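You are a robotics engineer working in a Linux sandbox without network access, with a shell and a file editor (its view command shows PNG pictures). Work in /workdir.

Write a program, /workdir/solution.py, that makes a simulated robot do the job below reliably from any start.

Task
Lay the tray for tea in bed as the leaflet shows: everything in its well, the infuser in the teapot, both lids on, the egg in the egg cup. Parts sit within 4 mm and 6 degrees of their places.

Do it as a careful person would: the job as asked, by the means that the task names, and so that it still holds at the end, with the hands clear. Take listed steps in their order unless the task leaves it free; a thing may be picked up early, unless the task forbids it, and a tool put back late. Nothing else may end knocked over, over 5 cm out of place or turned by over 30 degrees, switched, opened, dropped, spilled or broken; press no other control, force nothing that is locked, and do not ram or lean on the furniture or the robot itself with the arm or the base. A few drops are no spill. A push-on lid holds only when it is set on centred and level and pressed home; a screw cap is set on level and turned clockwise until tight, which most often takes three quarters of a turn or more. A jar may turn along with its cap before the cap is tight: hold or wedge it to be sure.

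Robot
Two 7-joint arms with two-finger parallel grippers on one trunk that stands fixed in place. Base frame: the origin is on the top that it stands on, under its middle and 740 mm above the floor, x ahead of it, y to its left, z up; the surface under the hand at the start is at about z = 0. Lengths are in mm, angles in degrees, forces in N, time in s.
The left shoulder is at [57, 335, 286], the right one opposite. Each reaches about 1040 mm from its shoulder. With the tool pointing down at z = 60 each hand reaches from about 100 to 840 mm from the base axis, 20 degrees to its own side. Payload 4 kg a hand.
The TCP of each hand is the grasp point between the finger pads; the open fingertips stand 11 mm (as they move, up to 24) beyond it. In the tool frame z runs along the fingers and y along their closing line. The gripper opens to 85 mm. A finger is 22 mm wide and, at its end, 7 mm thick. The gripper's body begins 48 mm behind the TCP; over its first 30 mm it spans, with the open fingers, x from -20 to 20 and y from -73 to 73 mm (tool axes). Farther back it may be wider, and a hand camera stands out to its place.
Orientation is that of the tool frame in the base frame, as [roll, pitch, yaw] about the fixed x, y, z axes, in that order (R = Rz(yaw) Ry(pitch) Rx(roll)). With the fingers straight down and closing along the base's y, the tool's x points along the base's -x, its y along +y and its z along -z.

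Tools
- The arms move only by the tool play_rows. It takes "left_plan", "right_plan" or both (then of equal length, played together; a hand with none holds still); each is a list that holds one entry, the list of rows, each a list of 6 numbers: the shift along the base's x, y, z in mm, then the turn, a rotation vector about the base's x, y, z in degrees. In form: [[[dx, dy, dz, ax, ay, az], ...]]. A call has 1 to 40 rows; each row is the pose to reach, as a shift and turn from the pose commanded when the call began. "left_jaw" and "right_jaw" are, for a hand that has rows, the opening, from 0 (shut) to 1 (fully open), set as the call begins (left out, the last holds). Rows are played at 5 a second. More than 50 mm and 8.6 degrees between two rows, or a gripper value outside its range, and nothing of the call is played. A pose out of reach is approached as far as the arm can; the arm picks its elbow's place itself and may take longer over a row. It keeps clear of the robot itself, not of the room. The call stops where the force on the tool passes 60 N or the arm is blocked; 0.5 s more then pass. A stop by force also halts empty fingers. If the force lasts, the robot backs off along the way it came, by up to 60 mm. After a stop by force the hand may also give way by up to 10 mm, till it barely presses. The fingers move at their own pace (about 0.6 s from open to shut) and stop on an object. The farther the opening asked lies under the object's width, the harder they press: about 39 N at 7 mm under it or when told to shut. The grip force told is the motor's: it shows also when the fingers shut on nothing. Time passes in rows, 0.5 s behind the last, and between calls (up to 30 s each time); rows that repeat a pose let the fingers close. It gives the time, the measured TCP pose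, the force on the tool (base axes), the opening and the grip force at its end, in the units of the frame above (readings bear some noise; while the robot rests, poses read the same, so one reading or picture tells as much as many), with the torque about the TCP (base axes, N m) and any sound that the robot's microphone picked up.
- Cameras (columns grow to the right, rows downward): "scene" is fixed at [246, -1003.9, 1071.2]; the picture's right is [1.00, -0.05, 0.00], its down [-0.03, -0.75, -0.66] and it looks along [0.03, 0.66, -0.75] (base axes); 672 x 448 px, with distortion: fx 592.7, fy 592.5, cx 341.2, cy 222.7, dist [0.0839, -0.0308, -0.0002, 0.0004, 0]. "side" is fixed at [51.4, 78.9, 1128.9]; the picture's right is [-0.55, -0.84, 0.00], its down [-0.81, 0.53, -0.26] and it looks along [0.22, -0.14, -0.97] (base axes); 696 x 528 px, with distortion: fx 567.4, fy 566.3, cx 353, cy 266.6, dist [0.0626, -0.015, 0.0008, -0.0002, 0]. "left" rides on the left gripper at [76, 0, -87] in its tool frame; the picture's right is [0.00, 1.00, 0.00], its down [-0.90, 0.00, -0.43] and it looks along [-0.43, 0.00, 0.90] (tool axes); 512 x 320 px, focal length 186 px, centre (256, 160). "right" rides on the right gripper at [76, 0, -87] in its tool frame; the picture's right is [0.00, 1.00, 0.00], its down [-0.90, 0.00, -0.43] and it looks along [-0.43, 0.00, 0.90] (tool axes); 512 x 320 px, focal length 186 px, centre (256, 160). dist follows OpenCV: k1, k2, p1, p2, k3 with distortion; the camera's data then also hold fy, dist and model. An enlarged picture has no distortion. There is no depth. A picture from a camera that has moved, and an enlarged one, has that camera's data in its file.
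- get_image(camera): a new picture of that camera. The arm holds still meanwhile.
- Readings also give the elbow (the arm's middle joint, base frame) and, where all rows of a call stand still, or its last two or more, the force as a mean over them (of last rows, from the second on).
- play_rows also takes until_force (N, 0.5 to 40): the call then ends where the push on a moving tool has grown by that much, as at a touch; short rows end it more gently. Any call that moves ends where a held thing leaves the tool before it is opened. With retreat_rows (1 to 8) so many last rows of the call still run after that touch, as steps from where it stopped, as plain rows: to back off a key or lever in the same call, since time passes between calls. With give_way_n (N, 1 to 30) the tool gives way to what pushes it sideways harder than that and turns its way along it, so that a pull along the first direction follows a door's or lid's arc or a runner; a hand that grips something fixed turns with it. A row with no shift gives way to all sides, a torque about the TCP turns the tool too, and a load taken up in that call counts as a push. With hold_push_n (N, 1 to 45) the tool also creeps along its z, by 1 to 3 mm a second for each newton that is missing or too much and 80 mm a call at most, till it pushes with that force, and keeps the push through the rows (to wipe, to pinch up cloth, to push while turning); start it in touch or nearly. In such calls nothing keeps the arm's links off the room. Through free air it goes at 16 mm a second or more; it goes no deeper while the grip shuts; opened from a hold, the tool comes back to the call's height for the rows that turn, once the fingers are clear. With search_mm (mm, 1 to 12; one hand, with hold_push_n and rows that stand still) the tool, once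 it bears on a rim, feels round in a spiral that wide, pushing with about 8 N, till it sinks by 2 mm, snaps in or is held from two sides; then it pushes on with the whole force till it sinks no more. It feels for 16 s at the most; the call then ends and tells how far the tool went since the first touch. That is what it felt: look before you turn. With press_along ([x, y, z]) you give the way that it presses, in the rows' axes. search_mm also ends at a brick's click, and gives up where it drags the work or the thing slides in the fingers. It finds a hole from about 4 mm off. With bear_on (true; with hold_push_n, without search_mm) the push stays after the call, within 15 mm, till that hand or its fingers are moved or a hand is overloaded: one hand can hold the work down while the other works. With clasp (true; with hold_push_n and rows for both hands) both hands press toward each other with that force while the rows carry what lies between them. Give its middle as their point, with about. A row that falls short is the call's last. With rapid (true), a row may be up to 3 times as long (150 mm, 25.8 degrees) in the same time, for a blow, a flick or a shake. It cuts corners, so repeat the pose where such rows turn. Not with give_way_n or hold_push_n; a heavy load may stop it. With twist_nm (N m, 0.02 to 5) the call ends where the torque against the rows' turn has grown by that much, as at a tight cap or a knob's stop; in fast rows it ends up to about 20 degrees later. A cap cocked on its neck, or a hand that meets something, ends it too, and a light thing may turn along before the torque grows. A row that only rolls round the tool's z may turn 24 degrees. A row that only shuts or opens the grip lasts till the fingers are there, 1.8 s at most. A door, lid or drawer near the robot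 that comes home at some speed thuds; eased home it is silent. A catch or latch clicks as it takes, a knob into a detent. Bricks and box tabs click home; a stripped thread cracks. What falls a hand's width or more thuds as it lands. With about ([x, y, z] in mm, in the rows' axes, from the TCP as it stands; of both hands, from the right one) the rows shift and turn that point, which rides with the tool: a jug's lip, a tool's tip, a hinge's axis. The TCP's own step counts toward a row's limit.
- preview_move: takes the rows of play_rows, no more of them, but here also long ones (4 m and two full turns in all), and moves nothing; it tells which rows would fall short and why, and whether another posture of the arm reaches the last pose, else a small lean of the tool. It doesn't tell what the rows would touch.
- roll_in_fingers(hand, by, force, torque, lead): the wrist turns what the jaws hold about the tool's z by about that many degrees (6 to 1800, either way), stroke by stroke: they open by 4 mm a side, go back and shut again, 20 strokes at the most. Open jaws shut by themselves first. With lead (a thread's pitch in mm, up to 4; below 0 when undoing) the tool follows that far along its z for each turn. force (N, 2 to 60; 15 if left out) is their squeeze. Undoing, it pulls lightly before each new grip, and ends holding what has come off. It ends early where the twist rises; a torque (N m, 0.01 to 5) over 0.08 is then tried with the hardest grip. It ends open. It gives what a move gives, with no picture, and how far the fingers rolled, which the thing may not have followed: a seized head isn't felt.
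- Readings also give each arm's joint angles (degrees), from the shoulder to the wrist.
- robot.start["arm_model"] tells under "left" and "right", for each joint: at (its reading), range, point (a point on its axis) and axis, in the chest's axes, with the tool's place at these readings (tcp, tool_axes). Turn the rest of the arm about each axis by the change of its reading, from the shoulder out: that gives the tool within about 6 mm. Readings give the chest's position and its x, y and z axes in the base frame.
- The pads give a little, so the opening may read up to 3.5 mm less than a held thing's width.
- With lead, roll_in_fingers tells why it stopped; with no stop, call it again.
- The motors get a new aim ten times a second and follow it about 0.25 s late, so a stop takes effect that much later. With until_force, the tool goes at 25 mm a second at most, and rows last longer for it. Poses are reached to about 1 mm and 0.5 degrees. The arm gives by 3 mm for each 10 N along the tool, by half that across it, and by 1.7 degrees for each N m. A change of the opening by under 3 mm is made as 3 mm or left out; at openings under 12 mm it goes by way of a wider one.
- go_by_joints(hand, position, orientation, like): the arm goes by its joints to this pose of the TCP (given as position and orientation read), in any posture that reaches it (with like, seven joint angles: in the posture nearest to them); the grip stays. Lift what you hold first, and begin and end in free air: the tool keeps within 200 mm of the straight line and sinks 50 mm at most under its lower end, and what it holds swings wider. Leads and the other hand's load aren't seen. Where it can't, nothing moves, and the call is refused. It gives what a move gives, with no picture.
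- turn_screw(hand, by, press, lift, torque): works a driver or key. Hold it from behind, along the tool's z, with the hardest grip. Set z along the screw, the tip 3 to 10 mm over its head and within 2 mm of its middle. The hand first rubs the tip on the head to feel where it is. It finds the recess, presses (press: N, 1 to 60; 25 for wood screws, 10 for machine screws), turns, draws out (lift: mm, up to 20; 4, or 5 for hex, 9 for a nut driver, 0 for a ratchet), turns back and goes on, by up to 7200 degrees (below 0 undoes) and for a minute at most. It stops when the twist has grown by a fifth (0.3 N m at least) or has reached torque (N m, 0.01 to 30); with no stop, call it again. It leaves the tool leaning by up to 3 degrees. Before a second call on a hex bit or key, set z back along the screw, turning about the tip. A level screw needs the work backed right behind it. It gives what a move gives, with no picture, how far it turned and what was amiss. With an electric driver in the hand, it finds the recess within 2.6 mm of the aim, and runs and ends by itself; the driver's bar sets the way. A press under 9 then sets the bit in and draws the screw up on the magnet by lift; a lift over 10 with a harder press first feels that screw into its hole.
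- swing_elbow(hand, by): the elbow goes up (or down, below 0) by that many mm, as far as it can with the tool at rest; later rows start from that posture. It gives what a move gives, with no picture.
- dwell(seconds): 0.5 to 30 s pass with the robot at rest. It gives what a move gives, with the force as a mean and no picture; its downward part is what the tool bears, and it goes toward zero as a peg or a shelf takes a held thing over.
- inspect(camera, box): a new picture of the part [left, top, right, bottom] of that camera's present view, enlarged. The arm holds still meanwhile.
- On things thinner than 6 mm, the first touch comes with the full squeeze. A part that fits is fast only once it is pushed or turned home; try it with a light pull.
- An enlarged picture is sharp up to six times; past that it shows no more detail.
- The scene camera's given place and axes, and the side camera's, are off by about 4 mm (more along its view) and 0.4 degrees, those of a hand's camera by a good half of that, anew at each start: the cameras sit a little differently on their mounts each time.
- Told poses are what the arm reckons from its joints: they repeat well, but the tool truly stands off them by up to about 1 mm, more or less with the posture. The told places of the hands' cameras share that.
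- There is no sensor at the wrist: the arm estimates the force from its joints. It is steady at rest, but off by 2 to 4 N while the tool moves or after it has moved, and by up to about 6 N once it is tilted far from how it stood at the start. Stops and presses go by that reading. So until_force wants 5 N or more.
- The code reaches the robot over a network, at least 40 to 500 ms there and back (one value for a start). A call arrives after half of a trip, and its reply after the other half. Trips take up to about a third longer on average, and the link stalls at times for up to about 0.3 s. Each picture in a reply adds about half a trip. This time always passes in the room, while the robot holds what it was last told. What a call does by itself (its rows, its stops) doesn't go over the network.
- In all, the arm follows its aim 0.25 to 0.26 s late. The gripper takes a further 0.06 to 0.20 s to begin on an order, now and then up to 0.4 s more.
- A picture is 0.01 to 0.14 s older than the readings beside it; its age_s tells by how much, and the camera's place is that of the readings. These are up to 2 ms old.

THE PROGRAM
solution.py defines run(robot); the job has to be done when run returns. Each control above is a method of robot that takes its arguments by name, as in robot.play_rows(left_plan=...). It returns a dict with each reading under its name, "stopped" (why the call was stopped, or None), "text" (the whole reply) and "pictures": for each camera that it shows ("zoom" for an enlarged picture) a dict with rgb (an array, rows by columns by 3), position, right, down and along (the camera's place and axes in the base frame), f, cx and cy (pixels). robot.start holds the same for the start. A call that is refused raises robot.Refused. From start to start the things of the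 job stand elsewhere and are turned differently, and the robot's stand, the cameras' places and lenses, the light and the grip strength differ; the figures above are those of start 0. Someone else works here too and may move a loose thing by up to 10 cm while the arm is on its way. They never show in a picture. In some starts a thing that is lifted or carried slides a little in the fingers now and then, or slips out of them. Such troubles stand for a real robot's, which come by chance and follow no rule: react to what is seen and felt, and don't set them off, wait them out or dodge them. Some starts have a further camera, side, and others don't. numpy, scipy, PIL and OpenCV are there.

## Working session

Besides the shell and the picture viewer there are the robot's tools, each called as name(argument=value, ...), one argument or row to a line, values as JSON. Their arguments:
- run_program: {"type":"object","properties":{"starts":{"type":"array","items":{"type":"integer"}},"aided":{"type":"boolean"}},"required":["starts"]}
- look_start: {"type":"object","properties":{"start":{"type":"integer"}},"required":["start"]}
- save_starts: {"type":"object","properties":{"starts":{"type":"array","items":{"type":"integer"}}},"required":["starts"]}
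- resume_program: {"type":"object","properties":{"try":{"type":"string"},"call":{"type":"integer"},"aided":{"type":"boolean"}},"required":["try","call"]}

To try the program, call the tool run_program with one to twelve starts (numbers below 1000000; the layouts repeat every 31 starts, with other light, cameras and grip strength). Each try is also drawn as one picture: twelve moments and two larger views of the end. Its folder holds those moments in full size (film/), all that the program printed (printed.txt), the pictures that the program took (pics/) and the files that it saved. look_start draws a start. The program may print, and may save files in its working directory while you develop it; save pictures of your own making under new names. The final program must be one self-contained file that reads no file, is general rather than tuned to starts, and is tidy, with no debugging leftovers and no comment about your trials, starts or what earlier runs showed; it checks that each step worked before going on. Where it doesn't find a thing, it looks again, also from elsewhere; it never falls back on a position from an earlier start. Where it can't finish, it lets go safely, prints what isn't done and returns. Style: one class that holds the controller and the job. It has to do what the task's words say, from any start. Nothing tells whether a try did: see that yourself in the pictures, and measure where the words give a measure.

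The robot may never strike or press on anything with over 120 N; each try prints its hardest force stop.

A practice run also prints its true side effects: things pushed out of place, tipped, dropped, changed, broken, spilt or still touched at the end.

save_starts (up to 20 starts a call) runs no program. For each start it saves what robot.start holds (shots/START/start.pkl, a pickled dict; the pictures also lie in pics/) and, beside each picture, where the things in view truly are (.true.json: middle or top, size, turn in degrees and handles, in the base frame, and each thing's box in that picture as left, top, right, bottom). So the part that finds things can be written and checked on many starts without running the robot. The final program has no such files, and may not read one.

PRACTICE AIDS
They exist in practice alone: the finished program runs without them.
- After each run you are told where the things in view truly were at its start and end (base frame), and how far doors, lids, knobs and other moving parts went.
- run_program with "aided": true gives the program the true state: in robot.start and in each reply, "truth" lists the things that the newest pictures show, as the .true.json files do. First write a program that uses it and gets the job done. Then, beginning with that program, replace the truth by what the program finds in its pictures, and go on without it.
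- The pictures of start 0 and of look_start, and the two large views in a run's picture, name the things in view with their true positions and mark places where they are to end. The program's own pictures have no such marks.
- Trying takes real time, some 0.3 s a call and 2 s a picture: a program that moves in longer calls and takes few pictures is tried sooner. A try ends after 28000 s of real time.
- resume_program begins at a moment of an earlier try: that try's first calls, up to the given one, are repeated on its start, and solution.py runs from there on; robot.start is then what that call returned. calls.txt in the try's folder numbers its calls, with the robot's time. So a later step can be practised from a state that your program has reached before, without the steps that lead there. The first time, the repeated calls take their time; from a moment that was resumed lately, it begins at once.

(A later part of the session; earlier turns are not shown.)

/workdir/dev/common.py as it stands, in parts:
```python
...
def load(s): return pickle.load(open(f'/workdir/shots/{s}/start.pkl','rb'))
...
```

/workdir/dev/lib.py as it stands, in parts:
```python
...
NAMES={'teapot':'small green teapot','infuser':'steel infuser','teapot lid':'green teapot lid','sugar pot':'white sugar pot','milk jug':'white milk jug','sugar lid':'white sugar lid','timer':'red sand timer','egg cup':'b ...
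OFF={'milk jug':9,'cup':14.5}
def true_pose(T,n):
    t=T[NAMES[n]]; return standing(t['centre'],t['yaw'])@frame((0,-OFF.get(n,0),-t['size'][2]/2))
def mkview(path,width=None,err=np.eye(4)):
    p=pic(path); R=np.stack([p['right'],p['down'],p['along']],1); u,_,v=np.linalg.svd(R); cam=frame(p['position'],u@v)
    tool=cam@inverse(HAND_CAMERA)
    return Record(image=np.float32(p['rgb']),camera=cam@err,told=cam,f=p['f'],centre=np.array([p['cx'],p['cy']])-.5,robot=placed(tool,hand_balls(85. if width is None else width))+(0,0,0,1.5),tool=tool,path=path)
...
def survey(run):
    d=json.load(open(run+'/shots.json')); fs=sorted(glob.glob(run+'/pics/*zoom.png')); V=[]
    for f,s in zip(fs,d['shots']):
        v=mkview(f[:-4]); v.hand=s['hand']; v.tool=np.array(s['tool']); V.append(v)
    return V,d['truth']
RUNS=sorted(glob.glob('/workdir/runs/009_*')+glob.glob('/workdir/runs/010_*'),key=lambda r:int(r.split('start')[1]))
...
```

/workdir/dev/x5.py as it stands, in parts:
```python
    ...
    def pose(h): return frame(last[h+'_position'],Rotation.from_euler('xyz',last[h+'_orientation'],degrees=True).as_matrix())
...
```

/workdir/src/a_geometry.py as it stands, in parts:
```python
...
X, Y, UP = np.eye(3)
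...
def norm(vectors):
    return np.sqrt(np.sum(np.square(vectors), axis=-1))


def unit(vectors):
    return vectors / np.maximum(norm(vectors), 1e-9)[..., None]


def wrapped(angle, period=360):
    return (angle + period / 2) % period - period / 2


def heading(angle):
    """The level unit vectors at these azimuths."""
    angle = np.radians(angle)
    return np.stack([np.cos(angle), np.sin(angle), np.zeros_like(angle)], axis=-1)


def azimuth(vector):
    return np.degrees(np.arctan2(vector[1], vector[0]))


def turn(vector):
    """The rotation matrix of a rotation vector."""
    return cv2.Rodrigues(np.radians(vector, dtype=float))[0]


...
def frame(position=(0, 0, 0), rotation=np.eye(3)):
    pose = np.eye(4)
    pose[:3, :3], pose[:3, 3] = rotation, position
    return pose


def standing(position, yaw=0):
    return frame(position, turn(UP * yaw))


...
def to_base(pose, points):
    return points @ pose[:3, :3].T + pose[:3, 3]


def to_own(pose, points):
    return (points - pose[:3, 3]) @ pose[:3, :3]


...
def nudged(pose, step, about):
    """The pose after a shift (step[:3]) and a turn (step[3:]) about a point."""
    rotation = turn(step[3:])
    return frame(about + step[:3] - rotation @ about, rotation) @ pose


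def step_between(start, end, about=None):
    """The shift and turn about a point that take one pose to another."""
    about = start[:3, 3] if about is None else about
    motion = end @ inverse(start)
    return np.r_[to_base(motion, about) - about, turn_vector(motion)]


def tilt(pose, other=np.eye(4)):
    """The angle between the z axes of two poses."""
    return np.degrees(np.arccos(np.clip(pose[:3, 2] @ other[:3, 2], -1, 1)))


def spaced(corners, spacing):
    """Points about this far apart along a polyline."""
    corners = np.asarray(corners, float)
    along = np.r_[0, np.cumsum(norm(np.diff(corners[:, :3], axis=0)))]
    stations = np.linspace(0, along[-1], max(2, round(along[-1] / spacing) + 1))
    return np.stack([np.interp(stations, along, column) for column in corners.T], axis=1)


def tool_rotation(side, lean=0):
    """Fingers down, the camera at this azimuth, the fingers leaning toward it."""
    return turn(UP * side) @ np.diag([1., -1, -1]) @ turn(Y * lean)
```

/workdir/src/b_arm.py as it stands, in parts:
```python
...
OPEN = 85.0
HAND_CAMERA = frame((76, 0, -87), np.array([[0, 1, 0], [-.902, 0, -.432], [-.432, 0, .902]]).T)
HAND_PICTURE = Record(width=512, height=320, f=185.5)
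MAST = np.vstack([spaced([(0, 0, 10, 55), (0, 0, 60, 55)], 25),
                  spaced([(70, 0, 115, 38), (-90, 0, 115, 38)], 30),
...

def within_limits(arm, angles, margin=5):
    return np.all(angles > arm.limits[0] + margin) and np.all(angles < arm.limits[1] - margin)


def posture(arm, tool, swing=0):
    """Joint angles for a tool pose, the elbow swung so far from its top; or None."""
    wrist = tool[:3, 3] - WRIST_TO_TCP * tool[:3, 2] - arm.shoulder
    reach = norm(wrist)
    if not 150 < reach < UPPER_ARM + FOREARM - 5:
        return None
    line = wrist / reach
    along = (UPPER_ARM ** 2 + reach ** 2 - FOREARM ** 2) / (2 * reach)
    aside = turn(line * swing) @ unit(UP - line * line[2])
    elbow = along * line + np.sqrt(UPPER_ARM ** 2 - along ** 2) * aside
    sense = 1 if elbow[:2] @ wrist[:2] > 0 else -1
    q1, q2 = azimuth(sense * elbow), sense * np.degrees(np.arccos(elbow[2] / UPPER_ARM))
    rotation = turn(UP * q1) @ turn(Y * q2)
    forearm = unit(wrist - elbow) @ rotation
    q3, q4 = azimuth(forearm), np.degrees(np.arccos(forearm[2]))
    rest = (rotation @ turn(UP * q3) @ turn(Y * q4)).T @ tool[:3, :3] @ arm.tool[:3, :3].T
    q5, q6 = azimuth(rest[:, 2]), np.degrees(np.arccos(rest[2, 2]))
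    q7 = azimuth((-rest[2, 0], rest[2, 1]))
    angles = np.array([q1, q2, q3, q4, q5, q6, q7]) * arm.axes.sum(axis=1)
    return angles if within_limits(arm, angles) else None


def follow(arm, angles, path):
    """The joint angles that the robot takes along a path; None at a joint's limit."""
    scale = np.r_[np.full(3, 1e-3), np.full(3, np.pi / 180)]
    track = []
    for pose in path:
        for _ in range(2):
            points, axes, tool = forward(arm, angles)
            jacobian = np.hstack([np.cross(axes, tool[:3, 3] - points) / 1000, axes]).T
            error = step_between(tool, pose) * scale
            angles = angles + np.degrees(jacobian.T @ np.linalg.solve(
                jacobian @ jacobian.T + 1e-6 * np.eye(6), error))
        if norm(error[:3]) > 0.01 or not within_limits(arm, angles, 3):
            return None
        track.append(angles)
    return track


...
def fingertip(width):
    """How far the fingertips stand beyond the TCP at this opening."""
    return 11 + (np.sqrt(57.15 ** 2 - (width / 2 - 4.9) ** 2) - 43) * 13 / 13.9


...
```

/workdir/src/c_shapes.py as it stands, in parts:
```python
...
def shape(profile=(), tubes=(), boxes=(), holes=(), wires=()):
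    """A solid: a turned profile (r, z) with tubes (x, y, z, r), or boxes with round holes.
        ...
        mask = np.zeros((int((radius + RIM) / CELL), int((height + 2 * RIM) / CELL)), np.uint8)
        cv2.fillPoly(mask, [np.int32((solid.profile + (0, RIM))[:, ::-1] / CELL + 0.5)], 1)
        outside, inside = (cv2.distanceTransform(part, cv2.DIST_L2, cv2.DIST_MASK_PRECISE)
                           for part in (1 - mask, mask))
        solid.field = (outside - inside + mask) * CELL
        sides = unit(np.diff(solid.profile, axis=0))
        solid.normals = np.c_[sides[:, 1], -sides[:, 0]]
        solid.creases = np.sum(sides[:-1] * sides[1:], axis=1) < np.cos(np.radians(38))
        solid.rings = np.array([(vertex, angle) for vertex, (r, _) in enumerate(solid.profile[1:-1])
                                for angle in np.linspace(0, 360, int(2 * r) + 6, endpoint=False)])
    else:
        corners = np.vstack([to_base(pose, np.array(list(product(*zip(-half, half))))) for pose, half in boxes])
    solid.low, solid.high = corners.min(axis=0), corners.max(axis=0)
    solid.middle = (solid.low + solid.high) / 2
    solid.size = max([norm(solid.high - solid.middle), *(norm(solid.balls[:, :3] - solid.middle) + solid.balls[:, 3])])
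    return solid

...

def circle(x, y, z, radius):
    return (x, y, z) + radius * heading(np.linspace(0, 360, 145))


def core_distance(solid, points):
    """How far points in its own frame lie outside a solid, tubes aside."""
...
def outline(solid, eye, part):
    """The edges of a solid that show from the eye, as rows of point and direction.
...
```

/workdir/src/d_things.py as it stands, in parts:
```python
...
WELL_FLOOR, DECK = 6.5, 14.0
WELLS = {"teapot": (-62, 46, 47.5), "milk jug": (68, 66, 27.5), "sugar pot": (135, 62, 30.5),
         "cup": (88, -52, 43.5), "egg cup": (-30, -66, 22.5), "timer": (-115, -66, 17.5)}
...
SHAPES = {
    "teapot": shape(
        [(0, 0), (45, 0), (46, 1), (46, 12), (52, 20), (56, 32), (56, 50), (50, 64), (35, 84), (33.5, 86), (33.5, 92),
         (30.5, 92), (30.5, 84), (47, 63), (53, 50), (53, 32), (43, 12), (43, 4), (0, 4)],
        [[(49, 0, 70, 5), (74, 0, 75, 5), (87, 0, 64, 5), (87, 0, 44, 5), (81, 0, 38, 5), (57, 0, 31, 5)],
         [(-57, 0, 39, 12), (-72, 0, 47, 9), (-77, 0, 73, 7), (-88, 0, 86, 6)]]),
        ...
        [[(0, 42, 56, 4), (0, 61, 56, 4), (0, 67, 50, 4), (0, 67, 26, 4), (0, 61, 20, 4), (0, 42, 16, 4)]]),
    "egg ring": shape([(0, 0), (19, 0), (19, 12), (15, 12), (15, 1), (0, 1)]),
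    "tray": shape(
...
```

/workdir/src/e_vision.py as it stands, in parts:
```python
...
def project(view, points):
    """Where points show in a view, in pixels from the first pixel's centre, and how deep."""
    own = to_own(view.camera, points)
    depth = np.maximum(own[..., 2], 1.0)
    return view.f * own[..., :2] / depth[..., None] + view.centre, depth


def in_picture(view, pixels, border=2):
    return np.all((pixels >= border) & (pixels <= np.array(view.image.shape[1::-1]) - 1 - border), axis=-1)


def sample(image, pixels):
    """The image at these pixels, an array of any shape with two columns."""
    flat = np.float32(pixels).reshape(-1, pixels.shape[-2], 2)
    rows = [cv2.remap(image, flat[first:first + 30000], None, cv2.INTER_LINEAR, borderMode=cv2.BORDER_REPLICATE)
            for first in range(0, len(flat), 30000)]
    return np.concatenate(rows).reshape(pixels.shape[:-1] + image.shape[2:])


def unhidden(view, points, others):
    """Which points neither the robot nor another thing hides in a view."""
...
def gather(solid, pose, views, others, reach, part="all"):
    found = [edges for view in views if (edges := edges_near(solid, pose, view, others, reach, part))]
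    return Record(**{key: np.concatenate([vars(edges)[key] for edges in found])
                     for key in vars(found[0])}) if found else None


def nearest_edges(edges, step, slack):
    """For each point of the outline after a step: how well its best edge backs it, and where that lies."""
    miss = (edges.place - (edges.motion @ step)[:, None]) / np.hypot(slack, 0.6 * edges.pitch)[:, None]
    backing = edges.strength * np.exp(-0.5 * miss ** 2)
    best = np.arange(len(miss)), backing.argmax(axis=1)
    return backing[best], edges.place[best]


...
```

```bash
cd /workdir && python - <<'E'
s=open('src/b_arm.py').read()
s=s.replace('''HAND_CAMERA = frame((76, 0, -87), np.array([[0, 1, 0], [-.902, 0, -.432], [-.432, 0, .902]]).T)
HAND_PICTURE = Record(width=512, height=320, f=185.5)
''','''HANDS = ("left", "right")
HAND_CAMERA = frame((76, 0, -87), turn(Y * -25.5) @ turn(UP * 90))
JOINT_MARGINS = np.array([4, 4, 4, 1.5, 4, 3, 5])
''')
s=s.replace('''def within_limits(arm, angles, margin=5):
    return np.all(angles > arm.limits[0] + margin) and np.all(angles < arm.limits[1] - margin)
''','''def within_limits(arm, angles):
    return np.all(angles > arm.limits[0] + JOINT_MARGINS) and np.all(angles < arm.limits[1] - JOINT_MARGINS)
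''').replace("within_limits(arm, angles, 3)","within_limits(arm, angles)")
open('src/b_arm.py','w').write(s)
s=open('src/c_shapes.py').read()
s=s.replace('''        solid.rings = np.array(''','''        solid.skin = np.vstack([solid.balls] + [
            np.c_[circle(0, 0, z, r, int(r / 2) + 2), np.zeros(int(r / 2) + 2)]
            for r, z in spaced(solid.profile[:solid.profile[:, 1].argmax() + 1], 10)])
        solid.rings = np.array(''')
s=s.replace('''def circle(x, y, z, radius):
    return (x, y, z) + radius * heading(np.linspace(0, 360, 145))''','''def circle(x, y, z, radius, count=145):
    return (x, y, z) + radius * heading(np.linspace(0, 360, count))''')
open('src/c_shapes.py','w').write(s)
E
cat >> src/d_things.py <<'E'
def part(host, seat, sink, hold, colour, rim, period=0, leans=30, offset=0):
    """What the job needs to know of a part.

    host, seat: what it goes on or in, and its place in that thing's frame.
    sink: how deep it goes into its seat.
    hold: the height of the grasp on it, its width there, how far the fingertips
        reach past that point, and the opening that the fingers come with.
    colour: log red/green and log blue/green against the tray's, and their spreads.
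    rim: the height and radius of its plainest round edge.
    period: the turn after which it looks the same again; 0 if it is round.
    leans: how far the fingers may lean from its axis.
    offset: how far from its axis it is held, if it is pinched by its wall.
    """
    return Record(host=host, seat=frame(seat), sink=sink, height=hold[0], width=hold[1], depth=hold[2],
                  opening=hold[3], colour=np.array(colour), rim=rim, period=period, leans=leans, offset=offset)


def well(name):
    return "tray", (*WELLS[name][:2], 6), DECK - 6


WHITE = (-.18, .44, .06, .10)
PARTS = {  # in the leaflet's order
    "teapot": part(*well("teapot"), (89, 69, 4.5, 85), (-.49, .29, .10, .15), (92, 32), 360, leans=20),
    "infuser": part("teapot", (0, 0, 40), 52, (53.5, 67, 4.5, 85), (-.20, .50, .08, .13), (55, 34)),
    "teapot lid": part("infuser", (0, 0, 48), 7, (26, 20, 6, 44), (-.38, .38, .07, .10), (10, 34)),
    "sugar pot": part(*well("sugar pot"), (41, 57, 10, 80), WHITE, (50, 27.5), 360, leans=40),
    "milk jug": part(*well("milk jug"), (65, 47.5, 9, 72), WHITE, (68, 22.5), 360),
    "sugar lid": part("sugar pot", (0, 0, 43), 7, (26, 20, 6, 44), WHITE, (10, 29)),
    "timer": part(*well("timer"), (74, 31.5, 8, 56), (.60, .39, .22, .15), (78, 16), 120),
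    "egg cup": part(*well("egg cup"), (41, 51, 9, 74), (-.55, .87, .18, .15), (45, 24), leans=40),
    "egg": part("egg cup", (0, 0, 20), 25, (24, 40.5, 4.5, 62), (.13, .09, .08, .08), (25, 21), leans=40),
    "cup": part(*well("cup"), (57, 6, 11, 30), (.13, -.74, .12, .35), (68, 40.5), 360, offset=40.5),
}
LOOKS = {**PARTS, "egg ring": Record(colour=np.array(WHITE), rim=(16, 17), period=0)}
TABLE_SIZE, TABLE_COLOUR = np.array([800, 1200]), np.array([.08, .27, .09, .13])


def grips(name, pose):
    """The ways to hold a part that stands or lies at a pose: (lean, tool pose in the part's frame)."""
    spec = PARTS[name]
    leans = range(-spec.leans, spec.leans + 1, 10) if tilt(pose) < 45 else (-65, -55, -45, -35, 35, 45, 55, 65)
    first = azimuth(pose[2, :3]) if tilt(pose) > 45 else 0
    for side, lean, offset in product(range(0, 360, 15), leans, {spec.offset, -spec.offset}):
        rotation = tool_rotation(first + side, lean)
        point = UP * spec.height + rotation @ (0, offset, spec.depth - fingertip(spec.width))
        closing, pointing = pose[2, :3] @ rotation[:, 1:]
        if abs(closing) < (0.45 if tilt(pose) < 45 else 0.1) and pointing < -0.4:
            yield lean, frame(point, rotation)


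E
cat > src/f_finding.py <<'E'
# ----------------------------------------------------------------- finding

WHOLE_TOP = (-100, -800, 780, 680)
LOOSE = (5, 5, 4, 10, 10, 6)


def chroma(view, colours):
    """Log red/green and log blue/green, against the tray's in the same camera."""
    logs = np.log(colours + 4)
    return np.stack([logs[..., 0] - logs[..., 1], logs[..., 2] - logs[..., 1]], axis=-1) - view.balance


def likeness(chromas, colour):
    return np.exp(-0.25 * np.sum(((chromas - colour[:2]) / colour[2:]) ** 2, axis=-1))


def top_view(views, z, area, cell, others, measure):
    """The mean over the views of a measure, on the level plane at a height.

    Rows run along x and columns along y, over an area (x0, y0, x1, y1). Views
    from straight above count most; where none sees the plane, the mean is 0.
    """
    axes = [np.arange(area[axis], area[axis + 2], cell) for axis in (0, 1)]
    grid = np.stack(np.meshgrid(*axes, [z], indexing="ij"), axis=-1)[:, :, 0].astype(float)
    total, weights = 0, np.full(grid.shape[:2] + (1,), 0.02, np.float32)
    for view in views:
        coarse = cv2.resize(grid, None, fx=cell / 12, fy=cell / 12)
        points = coarse.reshape(-1, 3)
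        weight = unit(view.camera[:3, 3] - points)[:, 2] ** 6 * unhidden(view, points, others)
        weight = cv2.erode(np.float32(weight).reshape(coarse.shape[:2]), np.ones((3, 3)))
        weight = cv2.resize(weight, grid.shape[1::-1])[..., None]
        to_picture = np.array([[view.f, 0, view.centre[0]], [0, view.f, view.centre[1]], [0, 0, 1]]) \
            @ view.camera[:3, :3].T @ np.c_[Y * cell, X * cell, grid[0, 0] - view.camera[:3, 3]]
        picture = cv2.warpPerspective(view.image, to_picture, grid.shape[1::-1], borderMode=cv2.BORDER_REPLICATE,
                                      flags=cv2.INTER_LINEAR | cv2.WARP_INVERSE_MAP)
        total, weights = total + weight * measure(view, picture), weights + weight
    return np.float32(total / weights), grid


def edge_field(picture):
    """Edge strength times the cosine and sine of twice the edge's angle."""
    picture = cv2.GaussianBlur(picture, (0, 0), 0.6)
    along_x, along_y = (cv2.Sobel(picture, -1, *order) / 4 for order in ((0, 1), (1, 0)))
    field = np.stack([np.sum(along_x ** 2 - along_y ** 2, axis=2), np.sum(2 * along_x * along_y, axis=2)], axis=2)
    size = np.sqrt(norm(field))
    return field / (size * (size + 0.08 * (norm(picture) + 25)) + 1e-6)[..., None]


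def ring_response(field, radius, cell):
    """How well a circle about each cell lies on edges."""
    span = np.arange(-int(radius / cell) - 3, int(radius / cell) + 4) * cell
    x, y = np.meshgrid(span, span, indexing="ij")
    ring = np.exp(-0.5 * ((np.hypot(x, y) - radius) / 1.8) ** 2)
    angle = 2 * np.arctan2(y, x)
    return sum(cv2.filter2D(field[..., index], -1, np.float32(ring * wave(angle) / ring.sum()))
               for index, wave in enumerate((np.cos, np.sin)))


def find_tray(views):
    """The pose at which the tray's six wells lie best on round edges."""
    field, grid = top_view(views, DECK, WHOLE_TOP, 2, [], lambda view, picture: edge_field(picture))
    rings = [ring_response(field, radius, 2) for _, _, radius in WELLS.values()]
    best = []
    for yaw in np.arange(-180, 180, 2):
        shifts = np.int32(np.round(np.array(list(WELLS.values())) * (1, 1, 0) @ turn(UP * yaw).T / 2))
        score = sum(np.roll(ring, -shift[:2], axis=(0, 1)) for ring, shift in zip(rings, shifts))
        best.append((score.max(), yaw, grid.reshape(-1, 3)[score.argmax()]))
    _, yaw, place = max(best, key=lambda entry: entry[0])
    return fit(SHAPES["tray"], standing(place * (1, 1, 0), yaw), views, [], 8, (4, 4, .5, .1, .1, 2))


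def mount_errors(tray, views):
    """The errors of the hand cameras' mounts and of the tray's pose, from how the views disagree."""
    about, sights = to_base(tray, SHAPES["tray"].middle), []
    for view in views:
        seen = fit(SHAPES["tray"], tray, [view], [], 9, (8, 8, 12, 1.5, 1.5, 1.5))
        if seen.count > 250 and seen.score > 0.45:
            rotation = view.camera[:3, :3]
            lever = np.radians(np.cross(rotation.T, about - view.camera[:3, 3]).T)
            effect = np.block([[rotation, lever], [np.zeros((3, 3)), rotation]])
            noise = np.linalg.inv(seen.weight + 1e-3 * np.eye(6)) + (effect * np.repeat([.1, .002], 3)) @ effect.T
            model = np.hstack([np.eye(6)] + [-effect * (view.hand == hand) for hand in HANDS])
            sights.append((model, np.linalg.inv(noise), step_between(tray, seen.pose, about), view.hand))
    prior = np.diag(np.r_[20, 20, .3, .05, .05, 5, np.tile([2, 2, 4, .25, .25, .25], 2)] ** -2.0)
    expected = np.r_[step_between(tray, standing(tray[:3, 3] * (1, 1, 0), azimuth(tray[:, 0])), about), np.zeros(12)]
    trust = np.ones(len(sights))
    for _ in range(5):
        errors = np.linalg.solve(prior + sum(t * m.T @ w @ m for t, (m, w, _, _) in zip(trust, sights)),
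                                 prior @ expected + sum(t * m.T @ w @ s for t, (m, w, s, _) in zip(trust, sights)))
        trust = np.array([1 / (1 + (s - m @ errors) @ w @ (s - m @ errors) / 20) for m, w, s, _ in sights])
    return Record(tray=nudged(tray, errors[:6], about), hands=[hand for *_, hand in sights],
                  mounts={hand: frame(step[:3], turn(step[3:])) for hand, step in zip(HANDS, errors[6:].reshape(2, 6))})


def deck_chroma(tray, views):
    """The chroma that these views give the tray's bamboo."""
    points = np.array(list(product(range(-160, 161, 10), range(-100, 101, 10), [DECK])))
    points = to_base(tray, points[core_distance(SHAPES["tray"], points) < 0.5])
    colours = [sample(view.image, project(view, points)[0])[unhidden(view, points, [])] for view in views]
    return chroma(Record(balance=0), np.median(np.vstack(colours), axis=0))


def best_rectangle(inside, grid, size, yaws):
    """Where a rectangle is best filled by high values and bordered by low ones."""
    cell = grid[1, 0, 0] - grid[0, 0, 0]
    span = np.arange(-int(norm(size) / 2 / cell) - 5, int(norm(size) / 2 / cell) + 6) * cell
    offsets = np.stack(np.meshgrid(span, span, [0], indexing="ij"), axis=-1)[:, :, 0]
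    best = []
    for yaw in yaws:
        beyond = np.max(np.abs(offsets @ turn(UP * yaw))[..., :2] - size / 2, axis=-1)
        kernel = np.clip(-beyond / cell, -1, 1) * (np.abs(beyond) < 25)
        score = cv2.filter2D(inside, -1, np.float32(kernel), borderType=cv2.BORDER_CONSTANT)
        best.append((score.max(), yaw, grid.reshape(-1, 3)[score.argmax()]))
    _, yaw, place = max(best, key=lambda entry: entry[0])
    return standing(place, yaw)


def find_table_and_leaflet(tray, views):
    """The middle of the table's top, and the leaflet that faces the robot from behind the tray."""
    bare, grid = top_view(views, 0, WHOLE_TOP, 4, [], lambda view, picture: np.where(
        (likeness(chroma(view, picture), TABLE_COLOUR) > 0.35) & (norm(picture) > 25), 1, -1)[..., None])
    table = best_rectangle(bare[..., 0], grid, TABLE_SIZE, [0])[:2, 3]
    beyond_tray = (grid[..., 0] > tray[0, 3] + 110) & np.all(np.abs(grid[..., :2] - table) < TABLE_SIZE / 2, axis=-1)
    guess = best_rectangle(-bare[..., 0] * beyond_tray, grid, np.array([420, 193]), range(-120, -59, 3))
    return table, fit(SHAPES["leaflet"], guess, views, [], 20, (10, 10, .5, .1, .1, 3))


def colour_match(name, pose, views, others):
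    """How well the pictures show a part's colour within its outline, from 0 to 1."""
    matches = [np.zeros(1)]
    for view in views:
        points = outline(SHAPES[name], to_own(pose, view.camera[:3, 3]), "body")[:, :3]
        points = to_base(pose, points + 0.2 * (points.mean(axis=0) - points))
        colours = sample(view.image, project(view, points)[0])[unhidden(view, points, others)]
        matches.append(likeness(chroma(view, colours), LOOKS[name].colour))
    return np.concatenate(matches).mean()


def turned_to_fit(name, pose, views, others):
    """The pose, turned about the part's axis till its handle or posts lie on edges."""
    def backing(yaw):
        edges = gather(SHAPES[name], pose @ standing((0, 0, 0), yaw), views, others, 6, "tubes")
        return 0 if edges is None else nearest_edges(edges, np.zeros(6), 1.3)[0].sum() / (len(edges.place) + 20)
    return pose @ standing((0, 0, 0), max(range(0, LOOKS[name].period, 4), key=backing))


def measure(name, guess, views, others, reach=10, spread=LOOSE):
    """Fits a part near a guess; its merit tells how well both outline and colour agree."""
    solid = SHAPES[name]
    seen = fit(solid, guess, views, others, reach, spread, "body")
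    seen.colour = colour_match(name, seen.pose, views, others)
    seen.merit = seen.score * min(1, 0.2 + 1.6 * seen.colour)
    return seen


def with_yaw(name, pose, views, others):
    """The pose of a part whose body is found, with its turn about its axis measured."""
    if not len(SHAPES[name].balls):
        return pose
    return fit(SHAPES[name], turned_to_fit(name, pose, views, others), views, others, 4, (1, 1, 1, 2, 2, 4)).pose


def nearest_views(views, point, count=3):
    """The views that show a point most nearly from above."""
    showing = [view for view in views if in_picture(view, project(view, point)[0], 0)]
    return sorted(showing, key=lambda view: -unit(view.camera[:3, 3] - point)[2])[:count]


def sightings(name, views, area, others, count=5):
    """The likeliest places of a standing part within an area, each fitted."""
    (height, radius), solid = LOOKS[name].rim, SHAPES[name]
    maps, grid = top_view(views, height + 4, area, 2, others, lambda view, picture: np.dstack(
        [edge_field(picture), likeness(chroma(view, picture), LOOKS[name].colour)]))
    colour = cv2.blur(maps[..., 2], (int(0.7 * radius),) * 2)
    score = (ring_response(maps, radius, 2) + 0.1) * (0.1 + np.minimum(colour, 0.6))
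    peaks = np.argwhere((score == maximum_filter(score, 9)) & (score > 0.03))
    found = []
    for peak in sorted(map(tuple, peaks), key=lambda peak: -score[peak])[:count]:
        guess = frame(grid[peak] - UP * solid.high[2] * 0 - UP * height)
        found.append(measure(name, guess, nearest_views(views, grid[peak]), others))
    return found


def overlap(name, pose, other, other_pose):
    """Whether two things would stand in each other."""
    axis = to_base(pose, np.outer((.2, .5, .8), UP * SHAPES[name].high[2]))
    other_axis = to_base(other_pose, np.outer((.2, .5, .8), UP * SHAPES[other].high[2]))
    return norm(axis[:, None, :2] - other_axis[:, :2]).min() < 0.7 * (LOOKS[name].rim[1] + LOOKS[other].rim[1])


def find_parts(names, views, area, known):
    """The poses of those parts that the views show, apart from each other and from the known things."""
    others = [(SHAPES[name], pose) for name, pose in known.items()]
    offers = [(seen, name) for name in names for seen in sightings(name, views, area, others)]
    found = {}
    for seen, name in sorted(offers, key=lambda offer: -offer[0].merit):
        if seen.merit > 0.3 and name not in found and not any(
                overlap(name, seen.pose, other, pose) for other, pose in {**known, **found}.items()
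                if other in LOOKS and {name, other} != {"egg", "egg ring"}):
            found[name] = with_yaw(name, seen.pose, nearest_views(views, seen.pose[:3, 3]), others)
    return found


E
cat > dev/t_find.py <<'E'
exec(open('/workdir/dev/lib.py').read())
import pickle; cal=pickle.load(open('out/cal.pkl','rb'))
for run in [r for r in RUNS if len(sys.argv)<2 or r.split('start')[1] in sys.argv[1:]]:
    V,T=survey(run); t0=time.time()
    for v in V: v.balance=np.array([.23,-.5])
    tr=find_tray(V); t1=time.time(); m=mount_errors(tr.pose,V); t2=time.time()
    S=[mkview(run+'/pics/000_'+h) for h in HANDS]
    for v,h in zip(S,HANDS): v.hand=h
    for v in V+S: v.camera=v.told@m.mounts[v.hand]
    bal={h:deck_chroma(m.tray,[v for v in V if v.hand==h]) for h in HANDS}
    for v in V+S: v.balance=bal[v.hand]
    table,leaf=find_table_and_leaflet(m.tray,V+S); t3=time.time()
    print(run[-8:],'tray %.2f'%tr.score,step_between(true_pose(T,'tray'),m.tray)[[0,1,5]],len(m.hands),[ (step_between(np.eye(4),m.mounts[h])-cal[run][0][h])[:3] for h in HANDS],'table',table,'leaf %.2f'%leaf.score,step_between(true_pose(T,'leaflet'),leaf.pose)[[0,1,5]])
    known={'tray':m.tray,'leaflet':leaf.pose}; F=find_parts(LOOKS,V,WHOLE_TOP,known); out=[]
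    for n in LOOKS:
        if n not in F: out.append(n+' MISSING'); continue
        if n not in NAMES: out.append('ring %s'%F[n][:3,3].round()); continue
        t=T[NAMES[n]]; d=to_base(F[n],np.array([0,OFF.get(n,0),t['size'][2]/2]))-t['centre']
        out.append('%s %.1f'%(n,norm(d))+(' y%d'%wrapped(azimuth(F[n][:,0])-t['yaw'],LOOKS[n].period) if len(SHAPES[n].balls) else ''))
    print('    ',' | '.join(out),' t %.1f %.1f %.1f %.1f'%(t1-t0,t2-t1,t3-t2,time.time()-t3))
E
python dev/t_find.py
```

```text
0_start4 tray 0.34 [-0.02 -1.13 -0.27] 10 [array([ 0.44,  1.13, -0.02]), array([-0.11,  0.74, -0.04])] table [332. -20.] leaf 0.67 [-0.05 -1.28 -0.  ]
     teapot 4.3 y-1 | infuser 1.8 | teapot lid 2.8 | sugar pot 1.7 | milk jug 2.3 y0 | sugar lid 0.2 | timer 2.0 y-3 | egg cup 1.1 | egg 7.8 | cup 2.3 y-1 | ring [234. 351.   9.]  t 2.0 1.4 0.7 16.6
0_start5 tray 0.49 [-0.76  0.27  0.44] 10 [array([-0.31,  0.65, -0.23]), array([-0.24,  0.9 , -0.18])] table [324. -68.] leaf 0.79 [ 0.02  0.12 -0.13]
     teapot 3.0 y0 | infuser 2.0 | teapot lid 1.3 | sugar pot 1.2 | milk jug 1.8 y0 | sugar lid 0.4 | timer 0.6 y1 | egg cup 1.2 | egg 2.7 | cup 1.2 y0 | ring [236. 301.   6.]  t 2.3 1.7 0.8 16.0
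0_start6 tray 0.45 [ 0.34 -0.33 -0.09] 11 [array([ 0.39,  0.32, -0.46]), array([-0.9 ,  0.07, -0.15])] table [336. -16.] leaf 0.72 [ 0.54 -0.92 -0.12]
     teapot 2.1 y0 | infuser 1.0 | teapot lid 0.8 | sugar pot 0.6 | milk jug 1.7 y0 | sugar lid 1.4 | timer 1.1 y0 | egg cup 1.6 | egg 423.9 | cup 1.0 y0 | ring [234. 351.   9.]  t 2.0 1.4 0.6 16.9
9_start8 tray 0.49 [-0.49  0.08 -0.23] 10 [array([0.  , 0.31, 0.1 ]), array([-0.33, -0.01,  0.09])] table [ 288. -164.] leaf 0.70 [ 0.17  0.49 -0.07]
     teapot 2.8 y0 | infuser 0.2 | teapot lid 1147.2 | sugar pot 0.9 | milk jug 0.9 y0 | sugar lid 1.7 | timer 0.6 y0 | egg cup 0.7 | egg 3.0 | cup 0.8 y0 | ring [186. 200.   6.]  t 1.9 1.3 0.6 16.4
_start12 tray 0.51 [-0.93 -0.1   0.04] 10 [array([ 0.35,  0.44, -0.3 ]), array([-0.1 ,  0.08, -0.36])] table [ 332. -112.] leaf 0.79 [-0.65  0.45 -0.32]
     teapot 1.9 y0 | infuser 1.0 | teapot lid 2.0 | sugar pot 1.3 | milk jug 3.4 y0 | sugar lid 0.2 | timer 1.1 y3 | egg cup 0.9 | egg 3.4 | cup 0.8 y0 | ring [234. 253.   7.]  t 2.0 1.5 0.6 16.6
_start13 tray 0.40 [ 0.36 -0.63 -0.06] 10 [array([-0.07, -0.53,  0.09]), array([-0.27, -0.42, -0.13])] table [ 424. -116.] leaf 0.61 [ 0.45 -1.45 -0.44]
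     teapot 2.4 y0 | infuser 0.7 | teapot lid 2.3 | sugar pot 2.4 | milk jug 1.6 y0 | sugar lid 1.2 | timer 3.0 y5 | egg cup 2.3 | egg 8.8 | cup 1.7 y0 | ring [234. 249.  11.]  t 2.5 1.4 0.7 17.4
_start14 tray 0.52 [ 0.02 -0.29 -0.23] 10 [array([ 0.54,  0.66, -0.53]), array([-0.33,  0.65, -0.37])] table [336. -20.] leaf 0.79 [ 0.78 -0.84  0.  ]
     teapot 2.4 y0 | infuser 1.3 | teapot lid 1.1 | sugar pot 1.3 | milk jug 1.5 y0 | sugar lid 1.5 | timer 0.7 y0 | egg cup 1.2 | egg 1.4 | cup 0.3 y0 | egg ring MISSING  t 2.3 1.5 0.7 17.3
_start17 tray 0.45 [ 0.5   0.33 -0.03] 11 [array([ 0.33, -0.43, -0.39]), array([-0.01, -0.49, -0.4 ])] table [336.  32.] leaf 0.74 [ 1.28 -0.54  0.44]
     teapot 1.8 y0 | infuser 0.7 | teapot lid 1.0 | sugar pot 1.8 | milk jug 1.4 y0 | sugar lid 1.0 | timer 2.5 y-6 | egg cup 5.0 | egg 3.0 | cup 1.2 y0 | ring [234. 401.  11.]  t 2.2 1.5 0.6 16.7
_start21 tray 0.44 [ 0.84 -0.79 -0.06] 11 [array([ 0.37, -0.21, -0.76]), array([-0.28, -0.06, -0.49])] table [340. -20.] leaf 0.76 [ 1.66 -0.72  0.02]
     teapot 1.7 y0 | infuser 1.2 | teapot lid 0.9 | sugar pot 0.9 | milk jug 2.1 y0 | sugar lid 2.6 | timer 2.1 y0 | egg cup 2.6 | egg 2.1 | cup 0.6 y0 | ring [234. 353.   5.]  t 2.1 1.4 0.6 15.4
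_start22 tray 0.54 [-1.42 -0.77  0.27] 11 [array([ 0.46,  0.71, -0.02]), array([-0.5 ,  0.97, -0.23])] table [336.  32.] leaf 0.82 [-1.02 -0.58 -0.23]
     teapot 1.9 y0 | infuser 1.8 | teapot lid 1.1 | sugar pot 1.6 | milk jug 3.0 y0 | sugar lid 1.0 | timer 1.4 y-1 | egg cup 1.3 | egg 2.7 | cup 1.1 y0 | ring [250. 413.   7.]  t 2.0 1.4 0.6 16.7
_start23 tray 0.53 [ 0.33 -0.64 -0.05] 11 [array([ 0.83,  0.15, -0.27]), array([-0.53, -0.33, -0.32])] table [336. -20.] leaf 0.78 [ 0.62 -1.51 -0.11]
     teapot 3.5 y0 | infuser 1.1 | teapot lid 0.9 | sugar pot 0.8 | milk jug 0.5 y0 | sugar lid 2.3 | timer 1.4 y0 | egg cup 1.0 | egg 414.3 | cup 1.4 y0 | ring [234. 352.   7.]  t 2.0 1.4 0.6 16.2
_start28 tray 0.54 [-0.15 -0.   -0.45] 11 [array([-0.19,  0.49, -0.25]), array([0.14, 0.65, 0.12])] table [336.  32.] leaf 0.78 [-0.29  0.27  0.33]
     teapot 0.7 y0 | infuser 0.4 | teapot lid 3.1 | sugar pot 0.3 | milk jug 1.2 y0 | sugar lid 1.0 | timer 0.6 y0 | egg cup 0.8 | egg 2.5 | cup 2.7 y-3 | ring [229. 401.  12.]  t 2.0 1.3 0.6 15.9
```

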